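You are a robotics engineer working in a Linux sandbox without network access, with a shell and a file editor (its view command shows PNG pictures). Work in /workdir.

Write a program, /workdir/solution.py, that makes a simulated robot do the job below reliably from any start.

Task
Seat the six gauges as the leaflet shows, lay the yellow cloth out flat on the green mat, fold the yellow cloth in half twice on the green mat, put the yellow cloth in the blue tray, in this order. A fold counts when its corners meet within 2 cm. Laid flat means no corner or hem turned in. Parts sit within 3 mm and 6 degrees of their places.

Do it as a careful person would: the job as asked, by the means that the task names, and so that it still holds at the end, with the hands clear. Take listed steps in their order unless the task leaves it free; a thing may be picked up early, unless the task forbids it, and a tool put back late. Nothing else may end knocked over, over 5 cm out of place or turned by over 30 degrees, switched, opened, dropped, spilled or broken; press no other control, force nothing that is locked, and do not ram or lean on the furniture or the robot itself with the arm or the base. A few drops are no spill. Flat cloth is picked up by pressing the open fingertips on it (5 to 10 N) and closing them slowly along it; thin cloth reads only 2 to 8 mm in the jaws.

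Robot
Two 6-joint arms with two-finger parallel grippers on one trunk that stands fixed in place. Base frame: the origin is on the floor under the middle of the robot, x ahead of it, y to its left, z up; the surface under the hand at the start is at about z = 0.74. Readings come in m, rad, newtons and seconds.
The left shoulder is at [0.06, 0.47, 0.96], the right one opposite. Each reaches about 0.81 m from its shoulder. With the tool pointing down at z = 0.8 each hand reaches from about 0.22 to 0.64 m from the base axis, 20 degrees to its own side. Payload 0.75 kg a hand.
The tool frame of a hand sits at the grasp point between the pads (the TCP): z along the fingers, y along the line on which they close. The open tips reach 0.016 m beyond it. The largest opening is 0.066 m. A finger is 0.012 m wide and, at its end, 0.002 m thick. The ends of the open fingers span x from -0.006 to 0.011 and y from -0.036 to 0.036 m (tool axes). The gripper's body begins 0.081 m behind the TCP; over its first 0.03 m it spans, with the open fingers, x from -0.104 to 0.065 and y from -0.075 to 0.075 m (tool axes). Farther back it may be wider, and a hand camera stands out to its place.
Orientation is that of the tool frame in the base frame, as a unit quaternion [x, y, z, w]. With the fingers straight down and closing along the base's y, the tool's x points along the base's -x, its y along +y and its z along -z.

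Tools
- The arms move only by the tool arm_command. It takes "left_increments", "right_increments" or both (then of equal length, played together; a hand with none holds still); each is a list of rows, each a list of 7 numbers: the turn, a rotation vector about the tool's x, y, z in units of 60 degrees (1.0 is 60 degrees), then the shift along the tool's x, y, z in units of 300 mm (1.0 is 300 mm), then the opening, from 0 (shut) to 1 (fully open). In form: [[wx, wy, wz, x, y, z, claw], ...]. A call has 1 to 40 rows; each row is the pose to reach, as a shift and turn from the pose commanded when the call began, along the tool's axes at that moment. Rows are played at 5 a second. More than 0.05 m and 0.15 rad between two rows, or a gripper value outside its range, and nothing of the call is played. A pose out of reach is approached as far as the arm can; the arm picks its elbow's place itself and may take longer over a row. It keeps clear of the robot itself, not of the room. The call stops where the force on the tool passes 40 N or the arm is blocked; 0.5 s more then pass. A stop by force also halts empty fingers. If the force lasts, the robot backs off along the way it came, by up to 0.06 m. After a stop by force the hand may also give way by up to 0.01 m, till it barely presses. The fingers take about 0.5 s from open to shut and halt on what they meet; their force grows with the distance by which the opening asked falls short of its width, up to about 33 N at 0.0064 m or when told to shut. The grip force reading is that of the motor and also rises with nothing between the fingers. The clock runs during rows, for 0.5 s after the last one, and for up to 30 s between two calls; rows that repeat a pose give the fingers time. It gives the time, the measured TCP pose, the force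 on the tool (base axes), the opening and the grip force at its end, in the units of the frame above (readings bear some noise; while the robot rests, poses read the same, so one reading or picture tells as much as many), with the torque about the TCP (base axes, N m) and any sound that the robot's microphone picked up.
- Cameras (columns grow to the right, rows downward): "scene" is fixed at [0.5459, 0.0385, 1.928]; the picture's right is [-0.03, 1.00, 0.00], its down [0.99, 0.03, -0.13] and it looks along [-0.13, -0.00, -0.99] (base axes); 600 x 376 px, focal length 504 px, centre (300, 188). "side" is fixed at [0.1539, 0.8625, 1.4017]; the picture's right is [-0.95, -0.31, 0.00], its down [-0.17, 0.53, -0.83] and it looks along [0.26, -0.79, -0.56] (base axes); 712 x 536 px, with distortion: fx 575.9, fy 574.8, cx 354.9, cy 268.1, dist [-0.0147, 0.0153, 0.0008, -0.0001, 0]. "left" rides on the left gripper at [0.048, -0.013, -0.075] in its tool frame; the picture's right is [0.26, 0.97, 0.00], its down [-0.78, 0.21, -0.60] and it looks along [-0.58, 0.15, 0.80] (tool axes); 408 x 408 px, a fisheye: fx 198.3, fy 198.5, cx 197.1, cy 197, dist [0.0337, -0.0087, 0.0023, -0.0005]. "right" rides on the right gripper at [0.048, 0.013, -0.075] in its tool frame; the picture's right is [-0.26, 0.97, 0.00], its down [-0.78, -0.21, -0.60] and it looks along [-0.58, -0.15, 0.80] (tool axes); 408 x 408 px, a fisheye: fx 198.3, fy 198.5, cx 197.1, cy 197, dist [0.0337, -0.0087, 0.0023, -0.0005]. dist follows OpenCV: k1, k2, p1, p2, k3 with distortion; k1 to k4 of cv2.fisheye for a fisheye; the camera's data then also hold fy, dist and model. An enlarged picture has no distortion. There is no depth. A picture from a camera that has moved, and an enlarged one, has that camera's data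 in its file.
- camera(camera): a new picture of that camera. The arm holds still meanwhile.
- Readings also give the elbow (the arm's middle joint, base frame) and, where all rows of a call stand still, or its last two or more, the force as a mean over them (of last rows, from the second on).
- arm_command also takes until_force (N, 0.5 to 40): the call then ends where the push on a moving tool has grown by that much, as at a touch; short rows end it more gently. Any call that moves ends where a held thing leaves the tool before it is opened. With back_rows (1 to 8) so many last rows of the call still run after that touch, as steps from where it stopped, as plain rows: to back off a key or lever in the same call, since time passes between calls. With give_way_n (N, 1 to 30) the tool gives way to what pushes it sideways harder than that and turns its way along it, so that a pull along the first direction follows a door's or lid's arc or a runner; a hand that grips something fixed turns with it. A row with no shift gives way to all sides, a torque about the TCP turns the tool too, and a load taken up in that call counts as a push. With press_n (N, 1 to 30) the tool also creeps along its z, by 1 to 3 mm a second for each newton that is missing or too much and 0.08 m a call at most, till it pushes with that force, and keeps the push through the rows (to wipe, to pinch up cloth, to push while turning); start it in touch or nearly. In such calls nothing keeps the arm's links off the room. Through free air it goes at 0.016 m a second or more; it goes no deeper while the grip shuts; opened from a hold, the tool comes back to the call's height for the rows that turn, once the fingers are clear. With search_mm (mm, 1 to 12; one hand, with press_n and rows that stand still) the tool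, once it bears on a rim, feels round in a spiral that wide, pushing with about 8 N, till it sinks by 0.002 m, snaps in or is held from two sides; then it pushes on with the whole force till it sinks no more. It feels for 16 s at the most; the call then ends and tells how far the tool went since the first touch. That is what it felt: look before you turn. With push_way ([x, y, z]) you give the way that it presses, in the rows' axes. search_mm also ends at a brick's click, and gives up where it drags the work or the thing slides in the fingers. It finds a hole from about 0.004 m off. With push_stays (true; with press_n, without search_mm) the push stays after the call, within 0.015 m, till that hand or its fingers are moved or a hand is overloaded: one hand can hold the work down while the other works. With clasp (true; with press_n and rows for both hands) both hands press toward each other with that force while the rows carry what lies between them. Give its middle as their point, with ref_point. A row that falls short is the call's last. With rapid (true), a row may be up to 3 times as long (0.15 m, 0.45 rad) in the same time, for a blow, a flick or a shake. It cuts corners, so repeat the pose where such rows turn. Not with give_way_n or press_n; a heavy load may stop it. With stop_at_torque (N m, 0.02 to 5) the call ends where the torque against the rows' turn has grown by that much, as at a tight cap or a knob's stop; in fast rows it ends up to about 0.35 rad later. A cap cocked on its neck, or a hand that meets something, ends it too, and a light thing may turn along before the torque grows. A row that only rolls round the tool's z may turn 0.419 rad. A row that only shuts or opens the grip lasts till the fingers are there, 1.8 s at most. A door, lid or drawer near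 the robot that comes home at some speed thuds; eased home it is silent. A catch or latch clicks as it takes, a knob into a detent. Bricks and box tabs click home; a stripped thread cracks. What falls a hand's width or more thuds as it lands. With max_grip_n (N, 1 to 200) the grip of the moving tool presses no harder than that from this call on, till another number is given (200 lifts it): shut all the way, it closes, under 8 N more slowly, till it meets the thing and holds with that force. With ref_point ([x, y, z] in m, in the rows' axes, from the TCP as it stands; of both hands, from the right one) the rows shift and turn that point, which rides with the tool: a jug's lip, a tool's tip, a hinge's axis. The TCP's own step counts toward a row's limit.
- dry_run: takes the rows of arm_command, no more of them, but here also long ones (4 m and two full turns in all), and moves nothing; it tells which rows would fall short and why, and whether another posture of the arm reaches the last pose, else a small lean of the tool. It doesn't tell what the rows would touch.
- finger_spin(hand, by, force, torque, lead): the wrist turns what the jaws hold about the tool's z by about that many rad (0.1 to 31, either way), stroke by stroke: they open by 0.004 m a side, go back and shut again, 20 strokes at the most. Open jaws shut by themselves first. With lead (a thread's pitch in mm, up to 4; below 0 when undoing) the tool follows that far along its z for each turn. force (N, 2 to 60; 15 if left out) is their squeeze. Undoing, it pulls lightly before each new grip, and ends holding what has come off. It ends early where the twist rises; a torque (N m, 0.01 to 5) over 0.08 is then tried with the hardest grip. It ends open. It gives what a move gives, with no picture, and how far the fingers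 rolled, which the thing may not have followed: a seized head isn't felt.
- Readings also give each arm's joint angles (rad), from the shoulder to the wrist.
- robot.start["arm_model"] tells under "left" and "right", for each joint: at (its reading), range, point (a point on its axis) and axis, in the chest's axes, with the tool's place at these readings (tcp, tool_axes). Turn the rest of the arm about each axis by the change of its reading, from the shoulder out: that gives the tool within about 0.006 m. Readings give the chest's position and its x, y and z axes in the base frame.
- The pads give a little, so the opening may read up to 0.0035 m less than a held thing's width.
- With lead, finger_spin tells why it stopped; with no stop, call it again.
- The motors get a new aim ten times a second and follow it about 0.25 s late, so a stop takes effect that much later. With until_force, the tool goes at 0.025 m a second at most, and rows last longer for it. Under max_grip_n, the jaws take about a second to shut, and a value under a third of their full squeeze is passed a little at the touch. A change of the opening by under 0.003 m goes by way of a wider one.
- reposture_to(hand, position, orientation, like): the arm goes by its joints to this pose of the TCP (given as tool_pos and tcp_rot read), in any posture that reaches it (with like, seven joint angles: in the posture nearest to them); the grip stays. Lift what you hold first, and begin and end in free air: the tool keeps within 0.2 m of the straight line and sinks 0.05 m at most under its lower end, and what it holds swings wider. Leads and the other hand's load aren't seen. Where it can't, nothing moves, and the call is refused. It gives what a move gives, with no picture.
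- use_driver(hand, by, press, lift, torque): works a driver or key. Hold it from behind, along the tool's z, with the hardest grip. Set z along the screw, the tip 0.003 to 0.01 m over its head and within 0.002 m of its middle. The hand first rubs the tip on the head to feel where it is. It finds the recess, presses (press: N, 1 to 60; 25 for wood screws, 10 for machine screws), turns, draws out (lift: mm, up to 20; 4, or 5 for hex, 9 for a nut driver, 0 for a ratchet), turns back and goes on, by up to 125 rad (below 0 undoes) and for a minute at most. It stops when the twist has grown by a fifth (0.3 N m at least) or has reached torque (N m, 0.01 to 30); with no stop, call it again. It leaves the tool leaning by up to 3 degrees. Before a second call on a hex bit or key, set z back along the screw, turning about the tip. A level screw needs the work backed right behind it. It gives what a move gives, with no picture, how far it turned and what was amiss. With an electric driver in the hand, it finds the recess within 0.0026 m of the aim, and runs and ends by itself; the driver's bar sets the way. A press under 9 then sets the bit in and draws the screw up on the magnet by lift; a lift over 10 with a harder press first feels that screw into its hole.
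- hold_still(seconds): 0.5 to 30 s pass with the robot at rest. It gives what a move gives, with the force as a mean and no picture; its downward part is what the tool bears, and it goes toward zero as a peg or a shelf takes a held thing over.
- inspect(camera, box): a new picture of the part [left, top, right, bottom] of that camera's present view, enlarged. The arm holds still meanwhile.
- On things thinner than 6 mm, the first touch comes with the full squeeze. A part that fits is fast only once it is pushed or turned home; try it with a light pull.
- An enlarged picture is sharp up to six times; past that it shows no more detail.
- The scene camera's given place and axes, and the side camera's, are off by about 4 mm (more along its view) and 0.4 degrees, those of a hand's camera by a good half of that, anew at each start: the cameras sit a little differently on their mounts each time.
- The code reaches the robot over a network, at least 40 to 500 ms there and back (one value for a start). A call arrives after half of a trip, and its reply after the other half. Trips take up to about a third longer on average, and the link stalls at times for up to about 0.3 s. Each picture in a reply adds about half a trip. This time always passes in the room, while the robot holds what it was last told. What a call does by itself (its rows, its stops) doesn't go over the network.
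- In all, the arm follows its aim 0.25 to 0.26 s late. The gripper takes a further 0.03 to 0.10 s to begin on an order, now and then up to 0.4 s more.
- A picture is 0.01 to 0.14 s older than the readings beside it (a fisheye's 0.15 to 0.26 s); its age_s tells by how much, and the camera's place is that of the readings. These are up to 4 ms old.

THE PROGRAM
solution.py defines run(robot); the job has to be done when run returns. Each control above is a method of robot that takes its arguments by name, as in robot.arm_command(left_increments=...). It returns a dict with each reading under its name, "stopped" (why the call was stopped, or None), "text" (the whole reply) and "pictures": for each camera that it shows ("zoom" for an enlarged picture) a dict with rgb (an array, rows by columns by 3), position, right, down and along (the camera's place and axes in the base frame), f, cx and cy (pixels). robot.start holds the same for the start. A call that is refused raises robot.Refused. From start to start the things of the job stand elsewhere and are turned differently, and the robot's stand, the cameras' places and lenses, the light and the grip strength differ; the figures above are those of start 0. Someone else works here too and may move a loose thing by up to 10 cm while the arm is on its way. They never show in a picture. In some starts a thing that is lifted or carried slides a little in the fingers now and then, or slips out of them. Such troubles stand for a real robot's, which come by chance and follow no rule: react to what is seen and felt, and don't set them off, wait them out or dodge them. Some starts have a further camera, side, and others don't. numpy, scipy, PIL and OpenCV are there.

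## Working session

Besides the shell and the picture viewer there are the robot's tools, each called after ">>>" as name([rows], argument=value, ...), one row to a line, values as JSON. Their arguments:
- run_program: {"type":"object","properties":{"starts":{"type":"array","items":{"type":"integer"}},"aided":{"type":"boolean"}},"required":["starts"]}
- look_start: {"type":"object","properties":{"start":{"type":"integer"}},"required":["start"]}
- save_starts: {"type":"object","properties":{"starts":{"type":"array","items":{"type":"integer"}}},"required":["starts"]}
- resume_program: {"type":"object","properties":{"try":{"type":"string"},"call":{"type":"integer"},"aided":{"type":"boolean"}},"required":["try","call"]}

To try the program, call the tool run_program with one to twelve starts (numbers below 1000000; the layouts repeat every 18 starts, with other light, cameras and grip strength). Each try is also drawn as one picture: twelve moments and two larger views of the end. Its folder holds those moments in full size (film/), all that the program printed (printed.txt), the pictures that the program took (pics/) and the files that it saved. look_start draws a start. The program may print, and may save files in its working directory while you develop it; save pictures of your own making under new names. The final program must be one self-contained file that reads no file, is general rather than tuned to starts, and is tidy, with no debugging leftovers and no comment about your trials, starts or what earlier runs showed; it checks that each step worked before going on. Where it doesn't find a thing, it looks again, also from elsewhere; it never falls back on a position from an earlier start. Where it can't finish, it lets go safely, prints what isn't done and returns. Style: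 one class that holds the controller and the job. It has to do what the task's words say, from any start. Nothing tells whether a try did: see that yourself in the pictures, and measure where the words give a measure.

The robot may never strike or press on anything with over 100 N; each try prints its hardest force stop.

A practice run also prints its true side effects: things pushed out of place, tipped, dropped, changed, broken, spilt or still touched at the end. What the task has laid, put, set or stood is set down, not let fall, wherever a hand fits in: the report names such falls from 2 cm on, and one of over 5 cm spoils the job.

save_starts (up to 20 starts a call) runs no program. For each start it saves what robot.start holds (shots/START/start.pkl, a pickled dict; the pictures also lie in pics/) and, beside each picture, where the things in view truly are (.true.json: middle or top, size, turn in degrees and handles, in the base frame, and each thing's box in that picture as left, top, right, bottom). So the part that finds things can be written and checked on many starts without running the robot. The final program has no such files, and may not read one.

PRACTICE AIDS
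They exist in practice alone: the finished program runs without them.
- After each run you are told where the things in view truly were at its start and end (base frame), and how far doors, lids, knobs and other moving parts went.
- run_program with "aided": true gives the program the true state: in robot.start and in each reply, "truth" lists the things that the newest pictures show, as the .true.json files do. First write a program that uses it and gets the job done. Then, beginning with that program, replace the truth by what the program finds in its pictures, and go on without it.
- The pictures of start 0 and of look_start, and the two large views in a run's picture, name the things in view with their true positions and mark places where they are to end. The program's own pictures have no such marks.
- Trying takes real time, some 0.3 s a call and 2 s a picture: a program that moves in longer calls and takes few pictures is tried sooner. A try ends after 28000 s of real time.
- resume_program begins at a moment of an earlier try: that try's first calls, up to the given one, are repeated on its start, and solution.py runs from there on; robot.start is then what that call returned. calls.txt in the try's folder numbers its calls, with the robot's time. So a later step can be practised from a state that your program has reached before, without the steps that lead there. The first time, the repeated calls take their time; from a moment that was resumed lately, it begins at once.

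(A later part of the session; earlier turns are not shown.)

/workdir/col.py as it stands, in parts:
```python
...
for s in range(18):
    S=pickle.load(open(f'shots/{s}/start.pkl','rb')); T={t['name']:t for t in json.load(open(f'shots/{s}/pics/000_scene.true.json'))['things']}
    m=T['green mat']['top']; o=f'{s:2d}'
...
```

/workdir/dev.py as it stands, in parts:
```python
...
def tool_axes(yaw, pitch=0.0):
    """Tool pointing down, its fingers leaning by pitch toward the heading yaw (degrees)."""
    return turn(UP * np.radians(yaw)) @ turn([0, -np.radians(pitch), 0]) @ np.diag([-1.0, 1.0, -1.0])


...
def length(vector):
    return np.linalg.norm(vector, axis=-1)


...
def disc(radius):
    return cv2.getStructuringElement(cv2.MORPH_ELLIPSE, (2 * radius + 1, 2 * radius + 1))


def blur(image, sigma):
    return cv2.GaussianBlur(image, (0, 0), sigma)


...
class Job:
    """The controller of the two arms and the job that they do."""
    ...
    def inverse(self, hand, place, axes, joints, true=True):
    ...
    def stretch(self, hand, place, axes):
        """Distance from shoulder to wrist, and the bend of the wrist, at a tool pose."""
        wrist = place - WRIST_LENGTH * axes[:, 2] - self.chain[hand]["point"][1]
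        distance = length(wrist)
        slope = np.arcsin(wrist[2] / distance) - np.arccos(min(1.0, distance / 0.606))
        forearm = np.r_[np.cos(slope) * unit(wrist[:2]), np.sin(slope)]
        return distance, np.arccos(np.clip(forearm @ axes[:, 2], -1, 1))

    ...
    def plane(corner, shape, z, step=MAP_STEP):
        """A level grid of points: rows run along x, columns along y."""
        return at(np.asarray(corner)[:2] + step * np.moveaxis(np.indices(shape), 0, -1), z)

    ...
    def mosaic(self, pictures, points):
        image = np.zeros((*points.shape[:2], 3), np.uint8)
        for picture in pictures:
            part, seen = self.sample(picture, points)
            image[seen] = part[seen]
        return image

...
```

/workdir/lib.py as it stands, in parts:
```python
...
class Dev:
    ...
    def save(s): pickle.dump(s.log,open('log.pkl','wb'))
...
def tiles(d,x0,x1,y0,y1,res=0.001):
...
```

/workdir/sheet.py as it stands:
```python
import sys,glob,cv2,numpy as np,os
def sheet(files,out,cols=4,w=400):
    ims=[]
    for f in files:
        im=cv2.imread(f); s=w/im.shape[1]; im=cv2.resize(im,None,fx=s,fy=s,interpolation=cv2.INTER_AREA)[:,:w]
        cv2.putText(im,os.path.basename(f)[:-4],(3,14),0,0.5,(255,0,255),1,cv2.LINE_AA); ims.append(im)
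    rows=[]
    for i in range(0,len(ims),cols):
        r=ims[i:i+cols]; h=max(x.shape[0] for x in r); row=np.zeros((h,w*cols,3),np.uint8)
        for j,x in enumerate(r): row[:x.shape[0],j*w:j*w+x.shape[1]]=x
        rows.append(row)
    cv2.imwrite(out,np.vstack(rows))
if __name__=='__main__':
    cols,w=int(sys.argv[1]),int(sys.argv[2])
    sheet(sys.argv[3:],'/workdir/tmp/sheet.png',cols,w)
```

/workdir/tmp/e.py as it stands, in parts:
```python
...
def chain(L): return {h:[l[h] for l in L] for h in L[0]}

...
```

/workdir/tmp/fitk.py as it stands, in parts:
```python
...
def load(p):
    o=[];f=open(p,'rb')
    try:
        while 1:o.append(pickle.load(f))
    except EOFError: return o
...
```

```bash
cd /workdir && cat src/p3_room.py src/p5_cloth.py src/dbg.py build.py go.sh
```

```text
    # ---------------------------------------------------------------- keeping clear

    @staticmethod
    def gripper_shape(opening):
        """Points on the gripper's outside, in tool axes."""
        def block(x, y, z, counts):
            return list(itertools.product(*(np.linspace(*span, count) for span, count in zip((x, y, z), counts))))

        points = (block((-0.035, 0.035), (-0.075, 0.075), (-0.072, -0.105), (5, 9, 2))
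                  + block((0.03, 0.062), (-0.025, 0.025), (-0.066, -0.09), (3, 4, 2))
                  + block((-0.11, -0.03), (-0.025, 0.025), (-0.095, -0.14), (5, 3, 2))
                  + block((-0.035, 0.035), (-0.035, 0.035), (-0.12, -0.22), (3, 3, 4)))
        for z in np.linspace(TIP_LENGTH, -0.065, 9):
            flare = min(1.0, (TIP_LENGTH - z) / 0.061)
            for side in (-1, 1):
                points += block((-0.005 - 0.018 * flare, 0.009 + 0.018 * flare),
                                (side * opening / 2, side * (opening / 2 + 0.003 + 0.027 * flare)), (z, z), (4, 3, 1))
        return np.array(points)

    def clearance(self, place, axes, opening, things):
        """The least gap between the gripper and things, each given as (middle, half size, radius, top)."""
        points = place + self.gripper_shape(opening) @ axes.T
        least = 1.0
        for middle, half, radius, top in things:
            local = np.abs(points[:, :2] - middle[:2]) - half
            beside = length(np.maximum(local, 0)) + np.minimum(local.max(1), 0) - radius
            above = points[:, 2] - top
            least = min(least, np.where((beside > 0) & (above > 0), np.hypot(beside, above), np.maximum(beside, above)).min())
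        return least

    def hand_gap(self, poses):
        """The least gap between the two grippers at these poses."""
        one, other = (place + self.gripper_shape(0.05)[::2] @ axes.T for place, axes in poses)
        return length(one[:, None] - other).min()

    def leaning(self, hand, place, yaw, least=0):
        """A tool orientation that leans only as far as reach demands and keeps the heading yaw."""
        bearing = self.bearing(hand, place)
        pitch = self.least_pitch(hand, np.asarray(place) + UP * 0.012, bearing, most=100)
        if pitch is None:
            raise Trouble(f"the {hand} hand cannot reach {np.round(place, 2)}")
        roll = np.clip(wrap(yaw - bearing), -120, 120)
        return tool_axes(bearing, max(pitch, least)) @ turn([0, 0, -np.radians(roll)])

    @staticmethod
    def tips_to(point, axes, **more):
        """A waypoint that brings the fingertips, rather than the grasp point, to a point."""
        return {"to": np.asarray(point) - axes @ TIPS, "axes": axes, **more}

    def tips(self, hand):
        place, axes = self.goal[hand]
        return place + axes @ TIPS

#BEGIN CONSTANTS
CLOTH_SIDE = 0.30
PINCH_OPENING = 0.05
HELD_CLOTH = 0.0009
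CORNER_WEIGHTS = [1, -1, -1, -1, -1, -1, -1, 0]
#END CONSTANTS
    # ---------------------------------------------------------------- seeing the cloth

    def cloth_mask(self, image, points):
        red, yellow, light = self.tints(image)
        sure = (yellow > 0.6) & (red > 0.05) & (red < 0.45) & (light > 3.3)
        likely = sure | (self.on_mat(points, 0.006) & (red > -0.1) & (yellow > 0.2))
        sure = largest_blob(cv2.morphologyEx(sure.astype(np.uint8), cv2.MORPH_OPEN, disc(2)))
        labels = ndimage.label(cv2.morphologyEx(likely.astype(np.uint8), cv2.MORPH_OPEN, disc(1)))[0]
        return ndimage.binary_fill_holes(np.isin(labels, labels[sure]) & (labels > 0))

    def look_at_cloth(self):
        """The cloth from above, with both hands out of the way."""
        self.park(*HANDS)
        frame = self.take("scene")
        points = self.plane(MAP_ORIGIN, np.array(MAP_SHAPE) // 3, MAT_Z, 3 * MAP_STEP)
        near = np.abs(points[..., :2] - self.mat - [-0.03, -0.15]) < [0.26, 0.5]
        mask = self.cloth_mask(self.mosaic([frame], points) * near.all(-1, keepdims=True), points)
        if mask.sum() * (3 * MAP_STEP) ** 2 < 0.004:
            raise Trouble("the yellow cloth is not in view")
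        low, high = points[mask][:, :2].min(0) - 0.03, points[mask][:, :2].max(0) + 0.03
        points = self.plane(low, ((high - low) / MAP_STEP).astype(int), MAT_Z + 0.002)
        tiles = self.take_tiles(low + 0.02, high - 0.02)
        image = self.mosaic([frame] + tiles, points)
        cloth = {"image": image, "origin": low, "mask": self.cloth_mask(image, points)}
        cloth["outline"] = low + MAP_STEP * outline_of(cloth["mask"])
        cloth["middle"] = points[cloth["mask"]][:, :2].mean(0)
        cloth["area"] = cloth["mask"].sum() * MAP_STEP ** 2
        self.dump("cloth", cloth=cloth, truth=self.truth("yellow cloth"), mat=self.mat)  #dbg
        return cloth

    @staticmethod
    def smooth_outline(mask):
        """A mask's outline in cells, anticlockwise and evenly spaced."""
        outline = ndimage.gaussian_filter1d(outline_of(mask), 1.0, axis=0, mode="wrap")
        if (outline[:, 0] * np.roll(outline[:, 1], -1) - outline[:, 1] * np.roll(outline[:, 0], -1)).sum() < 0:
            outline = outline[::-1]
        outline = np.vstack([outline, outline[:1]])
        run = np.r_[0, np.cumsum(length(np.diff(outline, axis=0)))]
        return np.stack([np.interp(np.arange(0, run[-1] - 0.5), run, column) for column in outline.T], 1)

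    def find_tips(self, cloth):
        """The points of the cloth's outline, each with the odds that it is one of the cloth's own corners."""
        outline = self.smooth_outline(cloth["mask"])
        red, _, light = self.tints(cloth["image"], 1.0)
        inside = cv2.erode(cloth["mask"].astype(np.uint8), disc(6)) > 0
        stripes = np.clip(red - np.median(red[cloth["mask"]]) - 0.03, 0, 0.05) / 0.05
        creases = length(np.stack(np.gradient(blur(light, 1.0)), -1))

        def bend(reach):
            ahead, behind = np.roll(outline, -reach, 0) - outline, outline - np.roll(outline, reach, 0)
            return np.degrees(np.arctan2(behind[:, 0] * ahead[:, 1] - behind[:, 1] * ahead[:, 0], (ahead * behind).sum(1)))

        bends = {reach: bend(reach) for reach in (5, 12, 25, 45)}
        peak = bends[5] + bends[12] + bends[25]
        cells = np.moveaxis(np.indices(inside.shape), 0, -1)
        tips = []
        for index in np.flatnonzero((peak == ndimage.maximum_filter1d(peak, 41, mode="wrap")) & (peak > 70)):
            tip = outline[index]
            sides = [outline[(index + sign * np.arange(4, 41)) % len(outline)] - tip for sign in (1, -1)]
            ways = [unit(side[20] - side[0]) for side in sides]
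            inward = heading(ways[0]) + (heading(ways[1]) - heading(ways[0])) % 360 / 2
            along = (cells - tip) @ np.array([way(inward - 45), way(inward + 45)]).T
            cell = inside & (along.max(-1) < 58) & (along.min(-1) > -10)
            near = cell & (along.max(-1) < 40)
            crooked = sum(np.std(side @ [-straight[1], straight[0]]) for side, straight in zip(sides, ways))
            features = [min(bends[5][index], 75) / 30, abs(bends[12][index] - 88) / 30, max(0, 85 - bends[25][index]) / 30,
                        max(0, bends[25][index] - 95) / 30, np.log(crooked + 0.5),
                        np.sqrt(stripes[cell].mean()) * 5 if cell.any() else 1,
                        np.log(creases[near].mean() * 100 + 0.3) if near.any() else 1, 1.0]
            tips.append({"at": cloth["origin"] + MAP_STEP * tip, "inward": inward, "sharp": bends[25][index] > 60,
                         "features": features,  #dbg
                         "odds": float(np.dot(features, CORNER_WEIGHTS))})
        return tips

    # ---------------------------------------------------------------- handling the cloth

    def plan_pinch(self, hand, point, across, things):
        """The best way to pinch at a point, closing along one of the headings across: its cost and pose."""
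        bearing, best = self.bearing(hand, point), (np.inf, None, None)
        for yaw in bearing + np.arange(-100, 101, 5):
            pitch = self.least_pitch(hand, at(point, MAT_Z + 0.015), yaw, most=42)
            if pitch is None:
                continue
            skew = min(abs(wrap(yaw + 90 - wanted, 180)) + extra for wanted, extra in across)
            cost = skew + 0.3 * pitch + 0.03 * abs(yaw - bearing) + max(0, pitch - 35)
            if cost < best[0]:
                pose = self.tips_to(at(point, self.ground(point)), tool_axes(yaw, pitch))
                if (self.stretch(hand, pose["to"], pose["axes"])[0] > 0.28
                        and self.clearance(pose["to"], pose["axes"], PINCH_OPENING, things) > 0.006):
                    best = cost, yaw, pose
        return best

    def press_down(self, hand, force):
        self.move(rest=0, options={"press_n": force, "push_way": (-UP @ self.goal[hand][1]).tolist()}, **{hand: {"rows": 5}})

    def lift_off(self, hand, height):
        """Lifts a hand after pressing, which has shifted the motors' aim by an unknown depth."""
        self.move(pace=0.012, **{hand: {"by": UP * height}})
        place, axes = self.aim[hand]
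        self.aim[hand] = place + UP * (self.pose(hand)[0] - self.goal[hand][0]), axes

    def reach_over(self, hand, place, axes, claw):
        """Brings a hand down to a pose from above."""
        now, now_axes = self.goal[hand]
        route = [{"to": at(now, max(now[2], 0.88)), "claw": claw}] if now[2] < 0.88 and length((place - now)[:2]) > 0.05 else []
        if length((place - now)[:2]) > 0.05:
            route.append({"to": at(place, max(place[2], 0.89)), "axes": axes, "claw": claw})
        self.move(**{hand: route + [{"to": place, "axes": axes, "claw": claw}]})

    def pinch(self, hand, pose, opening=PINCH_OPENING, lift=0.025):
        """Presses the open fingertips on the cloth and closes them slowly. Returns whether they hold it."""
        self.reach_over(hand, pose["to"] + UP * 0.035, pose["axes"], opening / MAX_OPENING)
        self.locate(hand)
        self.settle([hand], 0.0025, 0.01, 2)
        self.move(pace=0.012, **{hand: {"to": pose["to"] + UP * 0.005}})
        self.press_down(hand, 6)
        if not self.move(rest=0, **{hand: {"claw": 0, "rows": 3}}):
            self.move(rest=0, **{hand: {"claw": 0}})
        self.lift_off(hand, lift)
        self.log("PINCH", hand, self.opening(hand), self.reading[hand + "_finger_force"])  #dbg
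        return self.holds_cloth(hand)

    def holds_cloth(self, hand):
        return self.opening(hand) > HELD_CLOTH

    def let_go(self, *hands):
        self.move(rest=1, **{hand: {"claw": 0.5} for hand in hands})
        self.move(pace=0.02, rest=0, **{hand: {"by": UP * 0.06} for hand in hands})

    def trail(self, hand, yaw):
        """Lets the cloth hang from one hand, then draws it out across the mat toward that hand's side."""
        side, route = SIDE[hand], []
        end = 0.15 if hand == "left" else 0.2
        for y, z, x in ((None, 0.95, None), (None, 1.17, None), (-0.14, 1.17, -0.05), (-0.13, 1.08, -0.05),
                        (-0.03, 0.92, -0.05), (0.08, 0.8, -0.06), (end, 0.765, -0.07)):
            point = self.tips(hand) if y is None else self.mat + [x, y * side]
            point = at(point, z)
            while self.least_pitch(hand, point + UP * 0.012, self.bearing(hand, point), most=85) is None:
                point[:2] -= 0.01 * way(self.bearing(hand, point))
            route.append(self.tips_to(point, self.leaning(hand, point, yaw)))
        self.move(pace=0.035, rest=3, **{hand: route[:3]})
        self.move(pace=0.03, **{hand: route[3:]})
        self.let_go(hand)

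    def abreast(self, points, span, yaws):
        """Routes for both hands, side by side, whose middle passes through points."""
        routes = {hand: [] for hand in HANDS}
        for hand, point in itertools.product(HANDS, points):
            point = point + np.array([0, SIDE[hand] * span / 2, 0])
            routes[hand].append(self.tips_to(point, self.leaning(hand, point, yaws[hand])))
        return routes

    def tauten(self, middle, span, yaws):
        """Parts the hands until the cloth between them is taut. Returns the span at which it just is."""
        def measured():
            left, right = (place + axes @ TIPS for place, axes in map(self.pose, HANDS))
            return left[1] - right[1]

        spans = [measured()]
        while span < CLOTH_SIDE + 0.02:
            span += 0.01
            self.move(**self.abreast([middle], span, yaws))
            spans.append(measured())
            if len(spans) > 2 and spans[-1] - spans[-2] < 0.005 and span - spans[-1] > 0.012:
                return spans[-1]
        return None

    # debugging aids (not in the final build)
    def log(self, *a):
        if not hasattr(self, "_f"):
            import time; self._f = open("log.txt", "w"); self._t = time.time(); self._np = 0; self._calls = []
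        import time
        fmt = lambda v: np.array2string(np.asarray(v, float), precision=4 if np.abs(v).max() < 1.5 else 1, suppress_small=True, max_line_width=300).replace("\n", "") if isinstance(v, np.ndarray) and v.size else (f"{v:.4g}" if isinstance(v, (float, np.floating)) else str(v))
        self._f.write(f"[c{self.robot._n} t{self.reading['time_s']:.0f} w{time.time() - self._t:.0f}] " + " ".join(" ".join(fmt(v).split()) for v in a) + "\n"); self._f.flush()

    def trace_call(self, rows, options):
        r = self.reading
        import pickle
        with open("calls.pkl", "ab") as f:
            for h in rows: pickle.dump(dict(h=h, aim=self.inverse(h, *self.aim[h], self.read_joints(h), true=False), q=self.read_joints(h), J=self.forward(h, self.read_joints(h))[2], F=r[h + "_ft_force"], T=r[h + "_torque"], opt=options, stopped=r["stopped"]), f)
        extra = [l for l in r["text"].split("\n") if not l.startswith(("time_s", "left_", "right_", "chest", "left joints", "right joints", "stops so far"))]
        self.log("  mv", len(next(iter(rows.values()))), *[f"{h[0]}:{np.round(self.pose(h)[0], 3).tolist()} e{np.round((self.pose(h)[0] - self.goal[h][0]) * 1e3, 1).tolist()} F{np.round(r[h + '_ft_force']).astype(int).tolist()} w{self.opening(h) * 1e3:.1f} g{r[h + '_finger_force']}".replace(", ", ",") for h in rows], *([options] if options else []), *extra)

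    def trace_picture(self, camera, picture):
        pass

    def dump(self, name, **data):
        import pickle
        self.log("dump", name)
        pickle.dump(data, open(f"d_{self.robot._n:04d}_{name}.pkl", "wb"))

    def save_state(self, name):
        import pickle
        pickle.dump({k: v for k, v in self.__dict__.items() if k not in ("robot", "_f", "_t", "_np", "_calls")}, open(f"state_{name}.pkl", "wb"))
        self.log("STATE", name)

    def truth(self, name):
        for t in self.robot._last.get("truth", []):
            if t["name"] == name: return t

"""build.py [final | experiment.py]"""
import sys,glob,re,os
os.chdir('/workdir')
arg=sys.argv[1] if len(sys.argv)>1 else None
parts=[open(f).read() for f in sorted(glob.glob('src/p*.py'))]
consts=''; inits=''
for i,p in enumerate(parts):
    m=re.search(r'#BEGIN CONSTANTS\n(.*?)#END CONSTANTS\n',p,re.S)
    if m: consts+='\n'+m.group(1); p=p.replace(m.group(0),'')
    parts[i]=p
src=''.join(parts).replace('#CONSTANTS\n',consts).replace('        #INIT\n',open('src/init.txt').read())
if arg=='final':
    src='\n'.join(l for l in src.split('\n') if '#dbg' not in l).rstrip()+'\n\n\ndef run(robot):\n    Job(robot).run()\n'
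    open('solution.py','w').write(src)
else:
    src+=open('src/dbg.py').read()+'''
class Spy:
    def __init__(s,r): s.r=r; s.start=r.start; s.Refused=r.Refused; s._n=0; s._last=r.start
    def __getattr__(s,k):
        def f(**kw):
            s._n+=1; o=getattr(s.r,k)(**kw)
            if 'truth' in o: s._last=o
            return o
        return f
def restore(robot,path):
    import pickle
    j=Job.__new__(Job); j.__dict__.update(pickle.load(open(path,'rb'))); j.robot=Spy(robot); return j
cv2.setNumThreads(1)
'''
    open('dev.py','w').write(src)
    open('solution.py','w').write(src+(open(arg).read() if arg else 'def run(robot):\n    Job(Spy(robot)).run()\n'))
#!/bin/bash
cd /workdir; cat exp/common.py exp/$1.py > tmp/e.py; python3 build.py tmp/e.py; python3 -m py_compile solution.py
```

```bash
cd /workdir; cat exp/common.py; cat exp/e10.py; cat lg.sh ps.sh cl.py; ls runs; cat shots/0/pics/000_scene.true.json | head -150
```

```text
TIP=np.array([0.002,0,0.016])
def tcp(p,axes): return np.asarray(p)-axes@TIP
def corners(j):
    c=j.truth('yellow cloth'); j.log('cloth',c['own_corners'],c['lies_open'],c['top_z']); return np.array(c['own_corners'])
def over(j,r=0.23,c=None,z=0.74):
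    c=j.mat if c is None else c
    p=j.take('scene',at(c+r*np.array([[1,1],[1,-1],[-1,1],[-1,-1]]),z)); return p
def side(j,c,r=0.25):
    if 'side' not in j.frames: j.frames['side']=j.wrap_picture(j.robot.start['pictures']['side'] if 'side' in j.robot.start.get('pictures',{}) else j.robot.camera(camera='side')['pictures']['side'],'side')
    px=j.project(j.frames['side'],np.asarray(c)+r*np.array(list(itertools.product([-.6,.6],[-1,1],[-1,1]))))
    return j.enlarge('side',np.clip(px.min(0),0,[690,510]),np.clip(px.max(0),20,[712,536]))

def touch(j,h,force,rows=5):
    j.move(rest=0,options=dict(press_n=force,push_way=(-UP@j.goal[h][1]).tolist()),**{h:dict(rows=rows)})
def liftoff(j,h,lift=0.03):
    j.move(pace=0.012,**{h:dict(by=UP*lift)})
    dz=j.pose(h)[0][2]-j.goal[h][0][2]; j.aim[h]=(j.aim[h][0]+UP*dz,j.aim[h][1])
def pinch(j,h,xy,axes,opening=0.05,force=6,pics=False,rows=3,lift=0.03,z=None,approach=True):
    g=at(xy,j.ground(xy) if z is None else z); c=opening/MAX_OPENING
    if approach: j.move(**{h:[dict(to=tcp(g,axes)+UP*0.14,axes=axes,claw=c),dict(by=-UP*0.11)]})
    j.settle([h],0.002,0.008,2)
    if approach: j.locate(h)
    j.move(pace=0.012,**{h:dict(to=tcp(g,axes)+UP*0.005)})
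    touch(j,h,force)
    if pics: tipzoom(j,h)
    j.move(rest=0,**{h:dict(claw=0,rows=rows)})
    liftoff(j,h,lift)
    if pics: tipzoom(j,h)
def tipgoal(j,h): return j.goal[h][0]+j.goal[h][1]@TIP
def both(j,c,d,pitch=0,yaw=None):
    R={}
    for h in HANDS:
        p=np.asarray(c,float)+[0,SIDE[h]*d/2,0]; A=j.easy_axes(h,p+UP*0.016,None if yaw is None else yaw*SIDE[h],pitch=pitch); R[h]=dict(to=tcp(p,A),axes=A)
    return R
def chain(L): return {h:[l[h] for l in L] for h in L[0]}

def tipzoom(j,h,r=0.045):
    p,A=j.pose(h); return j.take(h,p+(TIP+r*np.array(list(itertools.product([-1,1],[-1.2,1.2],[0]))))@A.T)
def lean_axes(j,h,p,yaw,least=0):
    b=j.bearing(h,p); n=j.least_pitch(h,np.asarray(p)+UP*0.012,b); n=45 if n is None else n
    return tool_axes(b,max(n,least))@turn([0,0,-np.radians(wrap(yaw-b))])
def pair(j,c,d,yaws,least=0):
    R={}
    for h in HANDS:
        p=np.asarray(c,float)+[0,SIDE[h]*d/2,0]; A=lean_axes(j,h,p,yaws[h],least); R[h]=dict(to=tcp(p,A),axes=A)
    return R
def tauten(j,c,d,yaws):
    def gap(): return sum(SIDE[h]*(j.goal[h][0]-j.pose(h)[0])[1] for h in HANDS)
    j.move(rest=1,**pair(j,c,d+0.008,yaws)); d+=0.008; e0=min(gap(),0.006)
    while d<0.33:
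        d+=0.008; j.move(rest=1,**pair(j,c,d,yaws)); e=gap()-e0
        if e>0.009: return d-e-0.003
    return d
def true_corners(j,cloth):
    t=j.truth('yellow cloth'); k=np.array(t['own_corners']); out=[]
    O=cloth['outline']
    for i,c in enumerate(k):
        d=length(O-c[:2]); n=d.argmin()
        if d[n]<0.008 and c[2]<0.765:
            a,b=unit(O[(n+22)%len(O)]-O[n]),unit(O[(n-22)%len(O)]-O[n])
            inside=cloth['mask'][tuple(np.clip(((O[n]+0.01*unit(a+b)-cloth['origin'])/MAP_STEP).astype(int),0,np.array(cloth['mask'].shape)-1))]
            if a@b>-0.6 and inside: out.append(dict(i=i,at=O[n],inward=heading(a+b)))
    j.log('cloth',k,t['lies_open'],'area',cloth['area']/0.09,'seen',[c['i'] for c in out])
    return out,k
def lay(j,far,span,yaws,rng):
    m=j.mat; sx=1 if far else -1
    start=rng.choice([0.16,0.19]); pace=rng.choice([0.02,0.035,0.048]); shape=rng.integers(3); slack=rng.choice([0,0.008])
    y=np.clip(0,m[1]-0.035,m[1]+0.02)
    X=lambda u,z: np.array([m[0]-0.025+sx*u,y,z])
    prof=[((0.01,0.99),(0.08,0.89),(0.19,0.79),(0.25,0.76)),((0.0,1.02),(0.12,0.95),(0.22,0.85),(0.27,0.78)),((0.0,1.0),(0.03,0.9),(0.10,0.79),(0.17,0.76))][shape]
    j.log('LAY far',far,'start',start,'pace',pace,'shape',shape,'slack',slack,'span',span,yaws['left'],yaws['right'])
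    j.move(pace=0.03,rest=3,**j.abreast([X(-start,1.06)],span-slack,yaws))
    j.move(pace=pace,rest=1,**j.abreast([X(u-start,z) for u,z in prof]+[X(0.135,0.752)],span-slack,yaws))
    j.let_go(*HANDS)
def run(robot):
    j=Job(Spy(robot)); j.log('go'); j.survey(); j.calibrate(); m=j.mat; rng=np.random.default_rng(int(robot.start['left_tool_pos'][0]*1e5))
    things=[(m+[0.125,-0.335],np.array([0.104,0.104]),0,0.772),(m+[0.075,0.335],np.array([0.056,0.104]),0,0.83)]
    held=(); nlay=0
    for n in range(11):
      try:
        cloth=j.look_at_cloth(); C,k=true_corners(j,cloth); j.save_state(f'n{n}')
        best=None
        for a,b in itertools.permutations(C,2):
            d=a['at']-b['at']
            if (a['i']-b['i'])%2==0 or length(d)<0.12 or d[1]<-0.05: continue
            P={}; cost=0
            for h,c in zip(HANDS,(a,b)):
                p=c['at']+0.017*way(c['inward']); e=[c['inward']+45,c['inward']-45]; e.sort(key=lambda v:abs(wrap(v-heading(d),180)))
                P[h]=j.plan_pinch(h,p,[(e[1],0),(c['inward']+90,5),(e[0],10)],things); cost+=P[h][0]
            cost+=200*((a['i'] in held)+(b['i'] in held))+abs(wrap(heading(d)-90))
            if np.isfinite(cost) and j.hand_gap([(P[h][2]['to'],P[h][2]['axes']) for h in HANDS])>0.025 and (best is None or cost<best[0]): best=cost,a,b,P
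        if best:
            _,a,b,P=best; j.log('TWO',a['i'],b['i'],[round(wrap(P[h][1]-c['inward'],180)) for h,c in zip(HANDS,(a,b))])
            if not j.pinch('left',P['left'][2]): j.let_go('left'); continue
            if not j.pinch('right',P['right'][2]): j.let_go(*HANDS); continue
            edge=heading(a['at']-b['at'])-90; yaws={h:P[h][1]-edge for h in HANDS}
            far=cloth['area']>0.06 and (a['at']+b['at'])[0]/2>cloth['middle'][0]
            c=at(m+[-0.1 if far else 0.02,0],1.06); mid=(j.tips('left')+j.tips('right'))/2
            j.move(pace=0.03,**j.abreast([at((mid+c)/2,0.92),c],0.2,yaws))
            span=j.tauten(c,0.2,yaws) or 0.27
            lay(j,far,span,yaws,rng); held=(a['i'],b['i']); nlay+=1
            if nlay>=6: break
        else:
            opts=[(c['at']+0.017*way(c['inward']),c['inward']+90,0 if c['i'] not in held else 50) for c in C]
            O=cloth['outline']
            for t in range(0,360,45):
                p=O[(O@way(t)).argmax()]; opts.append((p-0.012*way(t),t,200+rng.uniform(0,50)))
            plans=[(j.plan_pinch(h,p,[(t,0)],things),h,x,i) for i,(p,t,x) in enumerate(opts) for h in HANDS]
            (cost,yaw,pose),h,x,i=min(plans,key=lambda v:0.3*v[0][0]+v[2]); j.log('ONE',h,C[i]['i'] if i<len(C) else None,cost)
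            held=(C[i]['i'],) if i<len(C) else ()
            if not j.pinch(h,pose): j.let_go(h); continue
            j.trail(h,yaw)
      except Trouble as e:
        j.log('TROUBLE',e); j.let_go(*HANDS)
    cloth=j.look_at_cloth(); true_corners(j,cloth); j.save_state('end')
#!/bin/bash
# lg.sh [start] : log of newest run
cd /workdir; d=$(ls -d runs/*_start${1:-*} | tail -1); cut -c1-${W:-200} $d/log.txt | tr -s ' '
#!/bin/bash
# ps.sh N cols width [start] : sheet of last N pictures of newest run
cd /workdir; d=$(ls -d runs/*_start${4:-*} | tail -1); python3 sheet.py $2 $3 $(ls $d/pics/*.png | tail -n $1)
"""cl.py RUN [cols] [w]: sheet of the cloth views of a run, one row a start"""
import sys,glob,pickle,numpy as np,cv2
from PIL import Image
w=int(sys.argv[2]) if len(sys.argv)>2 else 150
rows=[]
for d in sorted(glob.glob(f'/workdir/runs/{sys.argv[1]}*')):
    r=[]
    for f in sorted(glob.glob(d+'/d_*_cloth.pkl')):
        D=pickle.load(open(f,'rb')); c=D['cloth']; im=c['image'].copy()
        if D['truth']:
            for k in D['truth']['own_corners']: cv2.circle(im,tuple(((np.array(k[:2])-c['origin'])[::-1]*1000).astype(int).tolist()),9,(255,0,255),2)
        T=np.full((440,440,3),60,np.uint8); im=im[:440,:440]; T[:im.shape[0],:im.shape[1]]=im
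        T=cv2.resize(T,(w,w),interpolation=cv2.INTER_AREA); cv2.putText(T,d.split('start')[1]+':'+f.split('_')[-2].lstrip('0'),(2,w-4),0,0.4,(255,255,255),1); r.append(T)
    if r: rows.append(r)
n=int(sys.argv[3]) if len(sys.argv)>3 else max(map(len,rows))
rows=[r[i:i+n] for r in rows for i in range(0,len(r),n)]
Image.fromarray(np.vstack([np.hstack(r+[np.zeros((w,w,3),np.uint8)]*(n-len(r))) for r in rows])).save('/workdir/tmp/sheet.png')
002_start0
003_start0
004_start0
004_start11
004_start16
004_start4
005_start4
006_start0
006_start7
007_start11
007_start4
008_start4
009_start0
010_start0
011_start0
011_start4
012_start0
013_start0
014_start0
015_start0
016_start0
017_start0
018_start0
019_start1
019_start2
019_start4
019_start5
{"time_s": 0.0, "things": [{"name": "green plug gauge", "centre": [0.396, 0.455, 0.778], "size": [0.02, 0.02, 0.076], "yaw": 117.0, "tilt": 0, "foot_top_z": [0.74, 0.816], "box": [473, 188, 494, 201]}, {"name": "orange plug gauge", "centre": [0.449, 0.182, 0.778], "size": [0.024, 0.024, 0.076], "yaw": -88.0, "tilt": 0, "foot_top_z": [0.74, 0.816], "box": [357, 207, 372, 220]}, {"name": "blue plug gauge", "centre": [0.429, 0.287, 0.778], "size": [0.028, 0.028, 0.076], "yaw": 132.0, "tilt": 0, "foot_top_z": [0.74, 0.816], "box": [401, 199, 420, 214]}, {"name": "black plug gauge", "centre": [0.367, 0.279, 0.778], "size": [0.032, 0.032, 0.076], "yaw": -102.0, "tilt": 0, "foot_top_z": [0.74, 0.816], "box": [396, 170, 417, 189]}, {"name": "small ring gauge", "centre": [0.382, 0.208, 0.748], "size": [0.043, 0.043, 0.016], "yaw": -111.0, "tilt": 0, "foot_top_z": [0.74, 0.756], "box": [370, 178, 383, 197]}, {"name": "large ring gauge", "centre": [0.416, 0.368, 0.75], "size": [0.053, 0.053, 0.02], "yaw": -20.0, "tilt": 0, "foot_top_z": [0.74, 0.76], "box":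 [430, 192, 455, 215]}, {"name": "yellow cloth", "centre": [0.371, -0.418, 0.763], "corners": [[0.286, -0.414, 0.754], [0.326, -0.487, 0.742], [0.44, -0.466, 0.757], [0.435, -0.321, 0.741]], "top_z": 0.803, "own_corners": [[0.286, -0.414, 0.754], [0.326, -0.487, 0.742], [0.335, -0.472, 0.775], [0.435, -0.321, 0.741]], "lies_open": 0.2, "box": [77, 139, 148, 209]}, {"name": "green mat", "top": [0.461, -0.03, 0.743], "size": [0.4, 0.38], "yaw": 90.0}, {"name": "cloth tray", "top": [0.586, -0.365, 0.744], "size": [0.202, 0.202], "yaw": -90.0}, {"name": "gauge stand", "centre": [0.536, 0.305, 0.762], "size": [0.208, 0.112, 0.044], "yaw": -90.0, "tilt": 0, "foot_top_z": [0.74, 0.784], "box": [369, 228, 463, 281]}]}
```

View /workdir/start0/pics/000_scene.png

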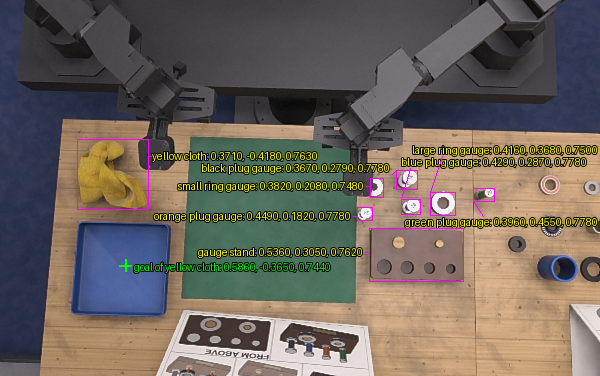

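View /workdir/start0/pics/000_side.png

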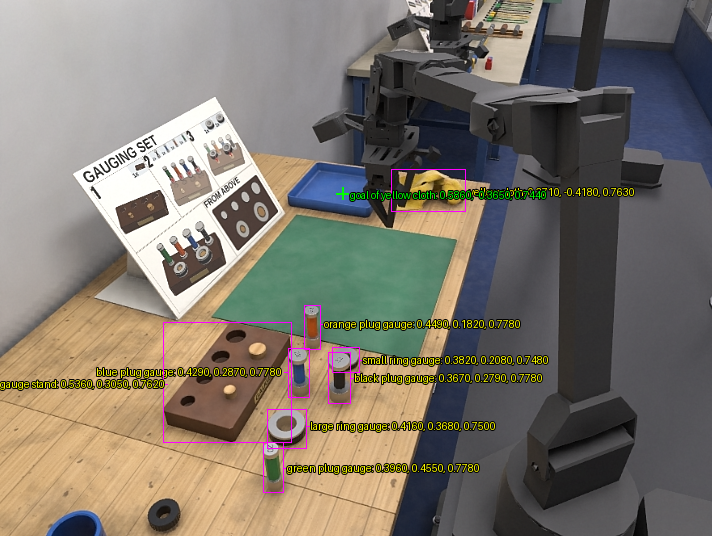

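```bash
cd /workdir && python3 build.py >/dev/null && ls runs/*/state_*.pkl | awk -F/ '{print $2}' | uniq && cat > tmp/g1.py <<'E'
import pickle,sys,numpy as np,cv2
sys.path.insert(0,'/workdir')
from dev import *
from PIL import Image
R=[]
for s in (1,2,4,5):
    j=Job.__new__(Job); j.__dict__.update(pickle.load(open(f'runs/019_start{s}/state_n0.pkl','rb')))
    P=j.plane(j.mat+[-0.22,0.08],(700,1000),0.78,0.00058)
    R.append(j.mosaic(j.tiles,P)); print([t['rgb'].shape for t in j.tiles][:2],j.tiles[1]['f'],j.tiles[0]['place'])
Image.fromarray(cv2.resize(np.vstack([np.hstack(R[:2]),np.hstack(R[2:])]),None,fx=0.8,fy=0.8,interpolation=cv2.INTER_AREA)).save('tmp/sheet.png')
E
python3 tmp/g1.py
```

```text
008_start4
009_start0
010_start0
012_start0
013_start0
014_start0
015_start0
018_start0
019_start1
019_start2
019_start4
019_start5
[(376, 600, 3), (376, 600, 3)] [1194.7 1194.7] [ 0.7079     -0.036       1.94273033]
[(376, 600, 3), (376, 600, 3)] [1136.6 1136.6] [0.1249     0.2045     1.87952945]
[(376, 600, 3), (376, 600, 3)] [1153.6 1153.6] [0.2683     0.1944     1.90250484]
[(376, 600, 3), (376, 600, 3)] [1141.2 1141.2] [ 0.1203     -0.1676      1.87568294]
```

View /workdir/tmp/sheet.png

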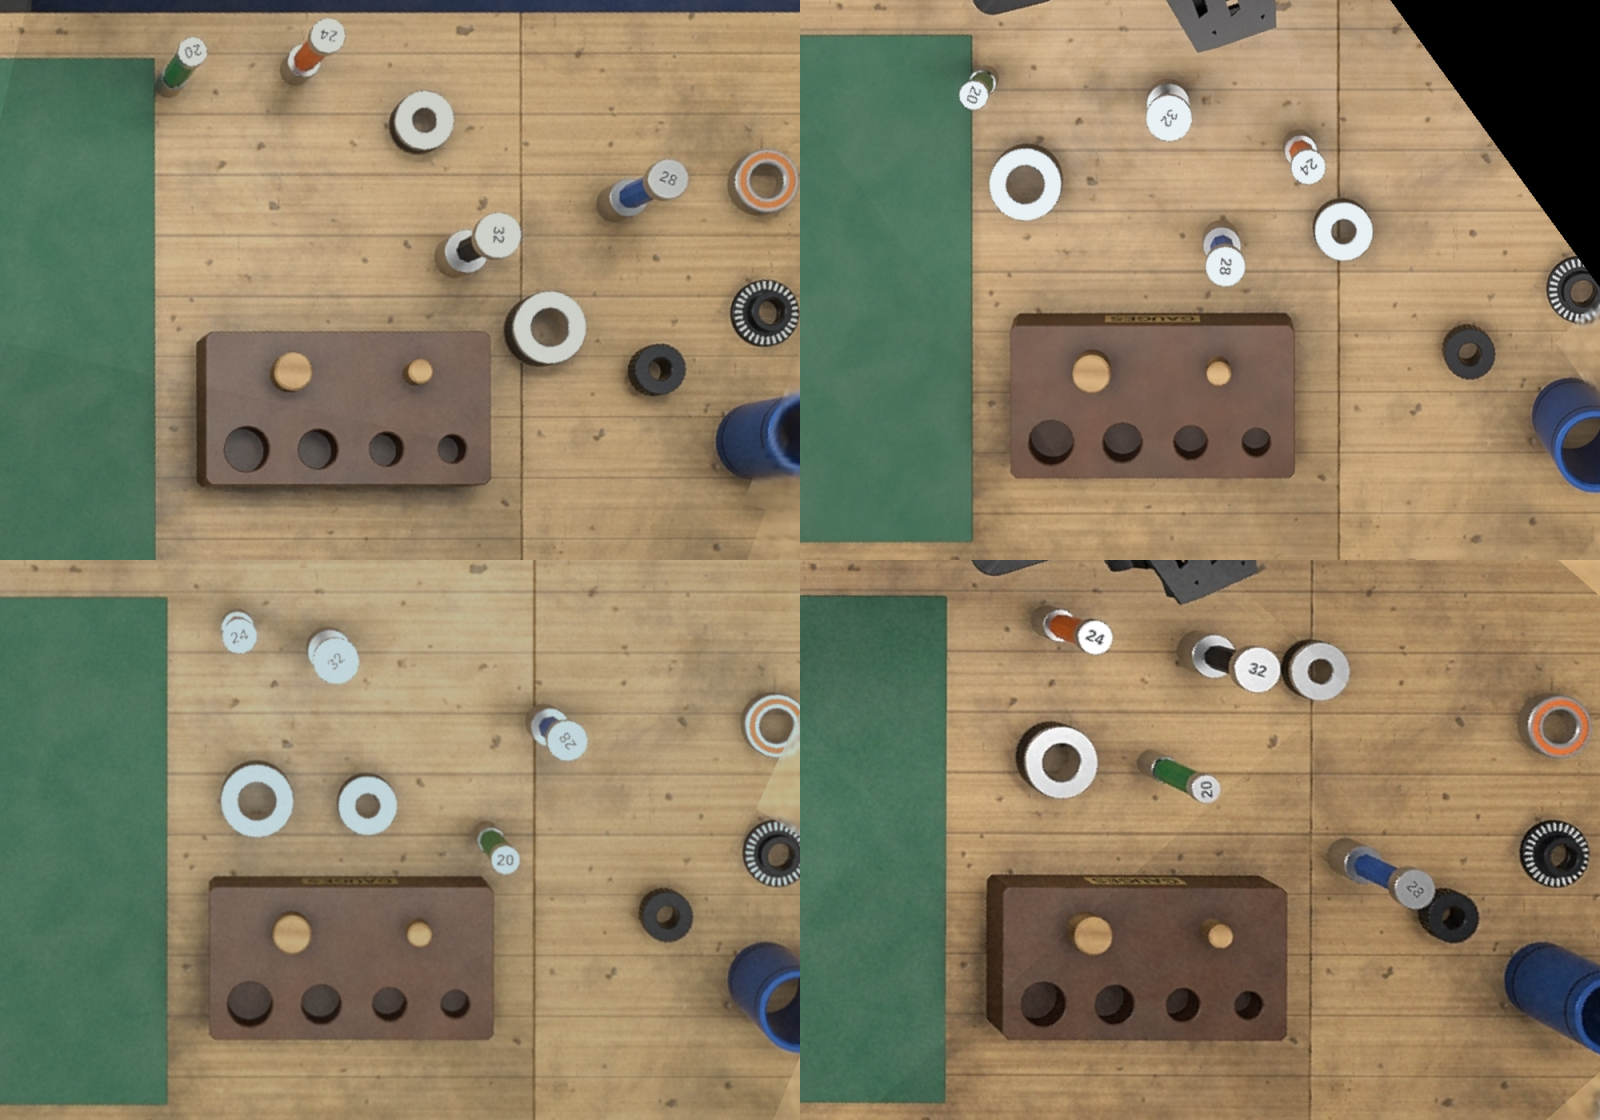

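```bash
cd /workdir && cat > tmp/g2.py <<'E'
import pickle,sys,numpy as np,cv2,json
sys.path.insert(0,'/workdir')
from dev import *
from PIL import Image
def edge_field(image,s=1.0,rad=3):
    log=np.log(blur(image.astype(np.float32),s)+10)
    gx,gy=np.gradient(log,axis=(0,1)); f=((gx+1j*gy)**2).sum(-1)
    return f/(cv2.dilate(np.abs(f).astype(np.float32),disc(rad))+0.02**2)
th=np.linspace(0,2*np.pi,90,endpoint=False); E=np.stack([np.cos(th),np.sin(th)],1)
def sc(F,c,r):
    p=(c+r*E).T; v=ndimage.map_coordinates(F,p,order=1); return (v*np.exp(-2j*th)).real.mean()
for s in (1,2,4,5):
    j=Job.__new__(Job); j.__dict__.update(pickle.load(open(f'runs/019_start{s}/state_n0.pkl','rb')))
    out=[]
    for z,items in ((0.77,[(0.03,-0.078,17),(0.03,-0.024,15),(0.03,0.027,13),(0.03,0.076,11)]),(0.784,[(-0.026,-0.042,13),(-0.026,0.05,8.5)])):
        o=j.mat+[0.075,0.335]; st=0.0005
        im=j.mosaic(j.tiles,j.plane(o-[0.08,0.13],(320,520),z,st)); F=edge_field(im)
        for x,y,r in items:
            c=(np.array([x,y])+[0.08,0.13])/st
            b=max(((sc(F,c+[a,b],r*2+d),a,b,d) for a in range(-10,11,2) for b in range(-10,11,2) for d in (-2,0,2)))
            v=optimize.minimize(lambda v:-sc(F,c+v[:2],r*2+v[2]),np.array(b[1:])+0.1,method='Nelder-Mead',options=dict(initial_simplex=np.array(b[1:])+np.r_[np.zeros((1,3)),np.eye(3)]))
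            out.append('%.1f,%.1f r%.1f s%.2f'%(x*1e3+v.x[0]/2,y*1e3+v.x[1]/2,r+v.x[2]/2,-v.fun))
    print(s,np.round((o-j.tiles[0]['place'][:2])/1.15,2),round(j.mat_yaw,2),' | '.join(out))
sh=np.array([0.06,0.47])
for s in range(18):
    T={t['name']:t for t in json.load(open(f'shots/{s}/pics/000_scene.true.json'))['things']}
    st=np.array(T['gauge stand']['centre'][:2]); row=[]
    for n,(x,y) in zip(('green plug','orange plug','blue plug','black plug','small ring','large ring'),((.03,.076),(.03,.027),(.03,-.024),(.03,-.078),(-.026,.05),(-.026,-.042))):
        t=T.get(n+' gauge'); row.append('  -  ' if not t else '%.2f>%.2f'%(length(np.array(t['centre'][:2])-sh),length(st+[x,y]-sh)))
    print(s,T['gauge stand']['yaw'],*row)
print(j.chain['left']['range'],j.chain['left']['point'])
E
python3 tmp/g2.py
```

```text
1 [-0.11  0.34] 0.05 29.8,-74.1 r16.7 s0.71 | 29.8,-22.0 r14.6 s0.74 | 29.8,28.0 r12.5 s0.75 | 29.7,76.1 r10.4 s0.76 | -25.5,-44.3 r13.6 s0.70 | -25.6,47.9 r8.6 s0.75
2 [ 0.36 -0.  ] 0.08 29.1,-73.7 r16.4 s0.75 | 29.1,-21.7 r14.4 s0.74 | 29.0,28.2 r12.3 s0.75 | 29.0,76.2 r10.5 s0.76 | -25.9,-43.8 r13.7 s0.78 | -25.9,48.2 r8.7 s0.76
4 [0.32 0.09] -0.01 29.7,-73.8 r16.5 s0.75 | 29.9,-21.7 r14.5 s0.78 | 29.8,28.3 r12.4 s0.78 | 29.8,76.3 r10.4 s0.79 | -25.3,-43.7 r13.7 s0.81 | -24.9,48.3 r8.7 s0.81
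5 [0.36 0.5 ] -0.2 30.5,-74.6 r16.2 s0.72 | 31.0,-22.6 r14.1 s0.71 | 31.2,27.5 r12.1 s0.75 | 31.5,75.5 r10.0 s0.70 | -24.2,-44.5 r13.8 s0.74 | -23.8,47.5 r8.7 s0.75
0 -90.0 0.34>0.51 0.48>0.52 0.41>0.54 0.36>0.56 0.42>0.46 0.37>0.50
1 -90.0 0.37>0.56 0.31>0.56 0.38>0.57 0.41>0.59 0.32>0.50 0.47>0.52
2 -90.0 0.46>0.54 0.33>0.56 0.42>0.58 0.36>0.61 0.38>0.50 0.48>0.54
3 -90.0 0.43>0.57 0.41>0.59 0.31>0.61 0.47>0.63 0.33>0.53 0.51>0.56Traceback (most recent call last):
  File "/workdir/tmp/g2.py", line 27, in <module>
    st=np.array(T['gauge stand']['centre'][:2]); row=[]
                ~^^^^^^^^^^^^^^^
KeyError: 'gauge stand'
```

```bash
cd /workdir && cat > tmp/g3.py <<'E'
import pickle,sys,numpy as np,cv2,json,glob
sys.path.insert(0,'/workdir')
from dev import *
j=Job.__new__(Job); j.__dict__.update(pickle.load(open(f'runs/019_start1/state_n0.pkl','rb')))
sh=np.array([0.06,0.47])
for s in range(18):
    T={t['name']:t for f in glob.glob(f'shots/{s}/pics/000_*.true.json') for t in json.load(open(f))['things']}
    st=np.array(T['green mat']['top'][:2])+[0.075,0.335]; row=[]
    for n,(x,y) in zip(('green plug','orange plug','blue plug','black plug','small ring','large ring'),((.03,.076),(.03,.027),(.03,-.024),(.03,-.078),(-.026,.05),(-.026,-.042))):
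        t=T.get(n+' gauge'); row.append('    -    ' if not t else '%.2f>%.2f'%(length(np.array(t['centre'][:2])-sh),length(st+[x,y]-sh)))
    print(s,T.get('gauge stand',{}).get('yaw'),*row)
print(j.chain['left']['range'].round(2).tolist(),j.chain['left']['point'].round(3).tolist(),j.chain['left']['at'])
for d in (0.2,0.23,0.26,0.3):
    p=np.array([0.06+d,0.47,0.81]); print(d,j.inverse('left',p,tool_axes(0),j.chain['left']['at']).round(2),j.stretch('left',p,tool_axes(0)))
E
python3 tmp/g3.py; grep -rh "reach\|Refus\|TROUBLE" runs/01[0-9]*/log.txt | cut -c1-50,150-420 | head -8
```

```text
0 -90.0 0.34>0.51 0.48>0.52 0.41>0.54 0.36>0.56 0.42>0.46 0.37>0.50
1 -90.0 0.37>0.56 0.31>0.56 0.38>0.57 0.41>0.59 0.32>0.50 0.47>0.52
2 -90.0 0.46>0.54 0.33>0.56 0.42>0.58 0.36>0.61 0.38>0.50 0.48>0.54
3 -90.0 0.43>0.57 0.41>0.59 0.31>0.61 0.47>0.63 0.33>0.53 0.51>0.56
4 None 0.49>0.61 0.41>0.62 0.41>0.63 0.39>0.65 0.49>0.56 0.52>0.59
5 -90.0 0.34>0.51 0.26>0.51 0.42>0.51 0.25>0.53 0.27>0.45 0.35>0.46
6 -90.0 0.25>0.51 0.37>0.52 0.33>0.54 0.32>0.56 0.38>0.46 0.42>0.50
7 -90.0 0.42>0.57 0.38>0.59 0.49>0.61 0.42>0.63 0.41>0.53 0.45>0.56
8 -90.0 0.48>0.56 0.49>0.57 0.32>0.59 0.36>0.61 0.40>0.51 0.42>0.54
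9 None 0.31>0.51 0.32>0.52 0.40>0.54 0.23>0.56 0.38>0.46 0.35>0.50
10 -90.0 0.40>0.61 0.40>0.62 0.49>0.63 0.46>0.65 0.43>0.56 0.52>0.59
11 -90.0 0.36>0.52 0.42>0.54 0.36>0.56 0.50>0.58 0.28>0.48 0.43>0.52
12 -90.0 0.27>0.56 0.32>0.56 0.43>0.57 0.34>0.59 0.40>0.50 0.42>0.52
13 -90.0 0.42>0.57 0.32>0.59 0.44>0.61 0.50>0.63 0.40>0.53 0.38>0.56
14 -90.0 0.30>0.56 0.44>0.56 0.42>0.57 0.34>0.59 0.45>0.50 0.38>0.52
15 -90.0 0.38>0.51 0.26>0.52 0.36>0.54 0.31>0.56 0.31>0.46 0.41>0.50
16 -90.0 0.29>0.56 0.41>0.56 0.42>0.57 0.47>0.59 0.30>0.50 0.35>0.52
17 -90.0 0.47>0.61 0.36>0.62 0.56>0.63 0.41>0.65 0.42>0.56 0.52>0.59
[[-3.05, 3.05], [-1.82, 1.22], [0.03, 3.11], [-3.05, 3.05], [-1.83, 2.2], [-3.05, 3.05]] [[0.06, 0.47, 0.912], [0.06, 0.47, 0.96], [0.128, 0.387, 1.246], [0.256, 0.233, 1.242], [0.319, 0.155, 1.24], [0.318, 0.156, 1.135]] [ 8.81740e-01  1.63540e-01  1.42698e+00 -7.00000e-04  1.56259e+00
  8.80690e-01]
0.2 [-0.02 -0.07  2.64  0.05  0.57  0.04] (np.float64(0.2063008725139087), np.float64(0.5931763000155869))
0.23 [-0.02  0.01  2.53  0.05  0.6   0.04] (np.float64(0.23551231390311636), np.float64(0.6139491011077548))
0.26 [-0.02  0.09  2.43  0.05  0.63  0.04] (np.float64(0.26490007550017797), np.float64(0.6430622893216149))
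0.3 [-0.02  0.18  2.28  0.05  0.68  0.04] (np.float64(0.3042696994444238), np.float64(0.6917628292169246))
[c29 t48 w73] mv 23 r:[0.433,0.115,1.135] e[-9.9,2ow 2: the arm can't take that pose from this posture; short by 0.006 m and 0.0 rad)
[c57 t115 w192] mv 23 r:[0.435,0.117,1.119] e[-6.7 3 (row 3: the arm can't take that pose from this posture; short by 0.012 m and 0.017 rad)
[c131 t257 w446] mv 21 l:[0.36,-0.158,1.138] e[-32w 2 (row 2: the arm can't take that pose from this posture; short by 0.006 m and 0.0 rad)
[c174 t353 w598] mv 21 l:[0.358,-0.158,1.116] e[-3w 3 (row 3: the arm can't take that pose from this posture; short by 0.018 m and 0.035 rad)
[c44 t71 w100] mv 20 l:[0.471,-0.107,1.106] e[-23.w 4 (row 4: the arm can't take that pose from this posture; short by 0.017 m and 0.017 rad)
[c72 t135 w204] mv 20 l:[0.477,-0.102,1.073] e[-175 (row 5: the arm can't take that pose from this posture; short by 0.018 m and 0.052 rad)
[c86 t168 w260] mv 23 r:[0.503,0.08,1.102] e[9.4,3(row 4: the arm can't take that pose from this posture; short by 0.018 m and 0.035 rad)
[c30 t45 w57] mv 23 r:[0.381,0.155,1.113] e[-10.8, 3 (row 3: the arm can't take that pose from this posture; short by 0.005 m and 0.0 rad)
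```

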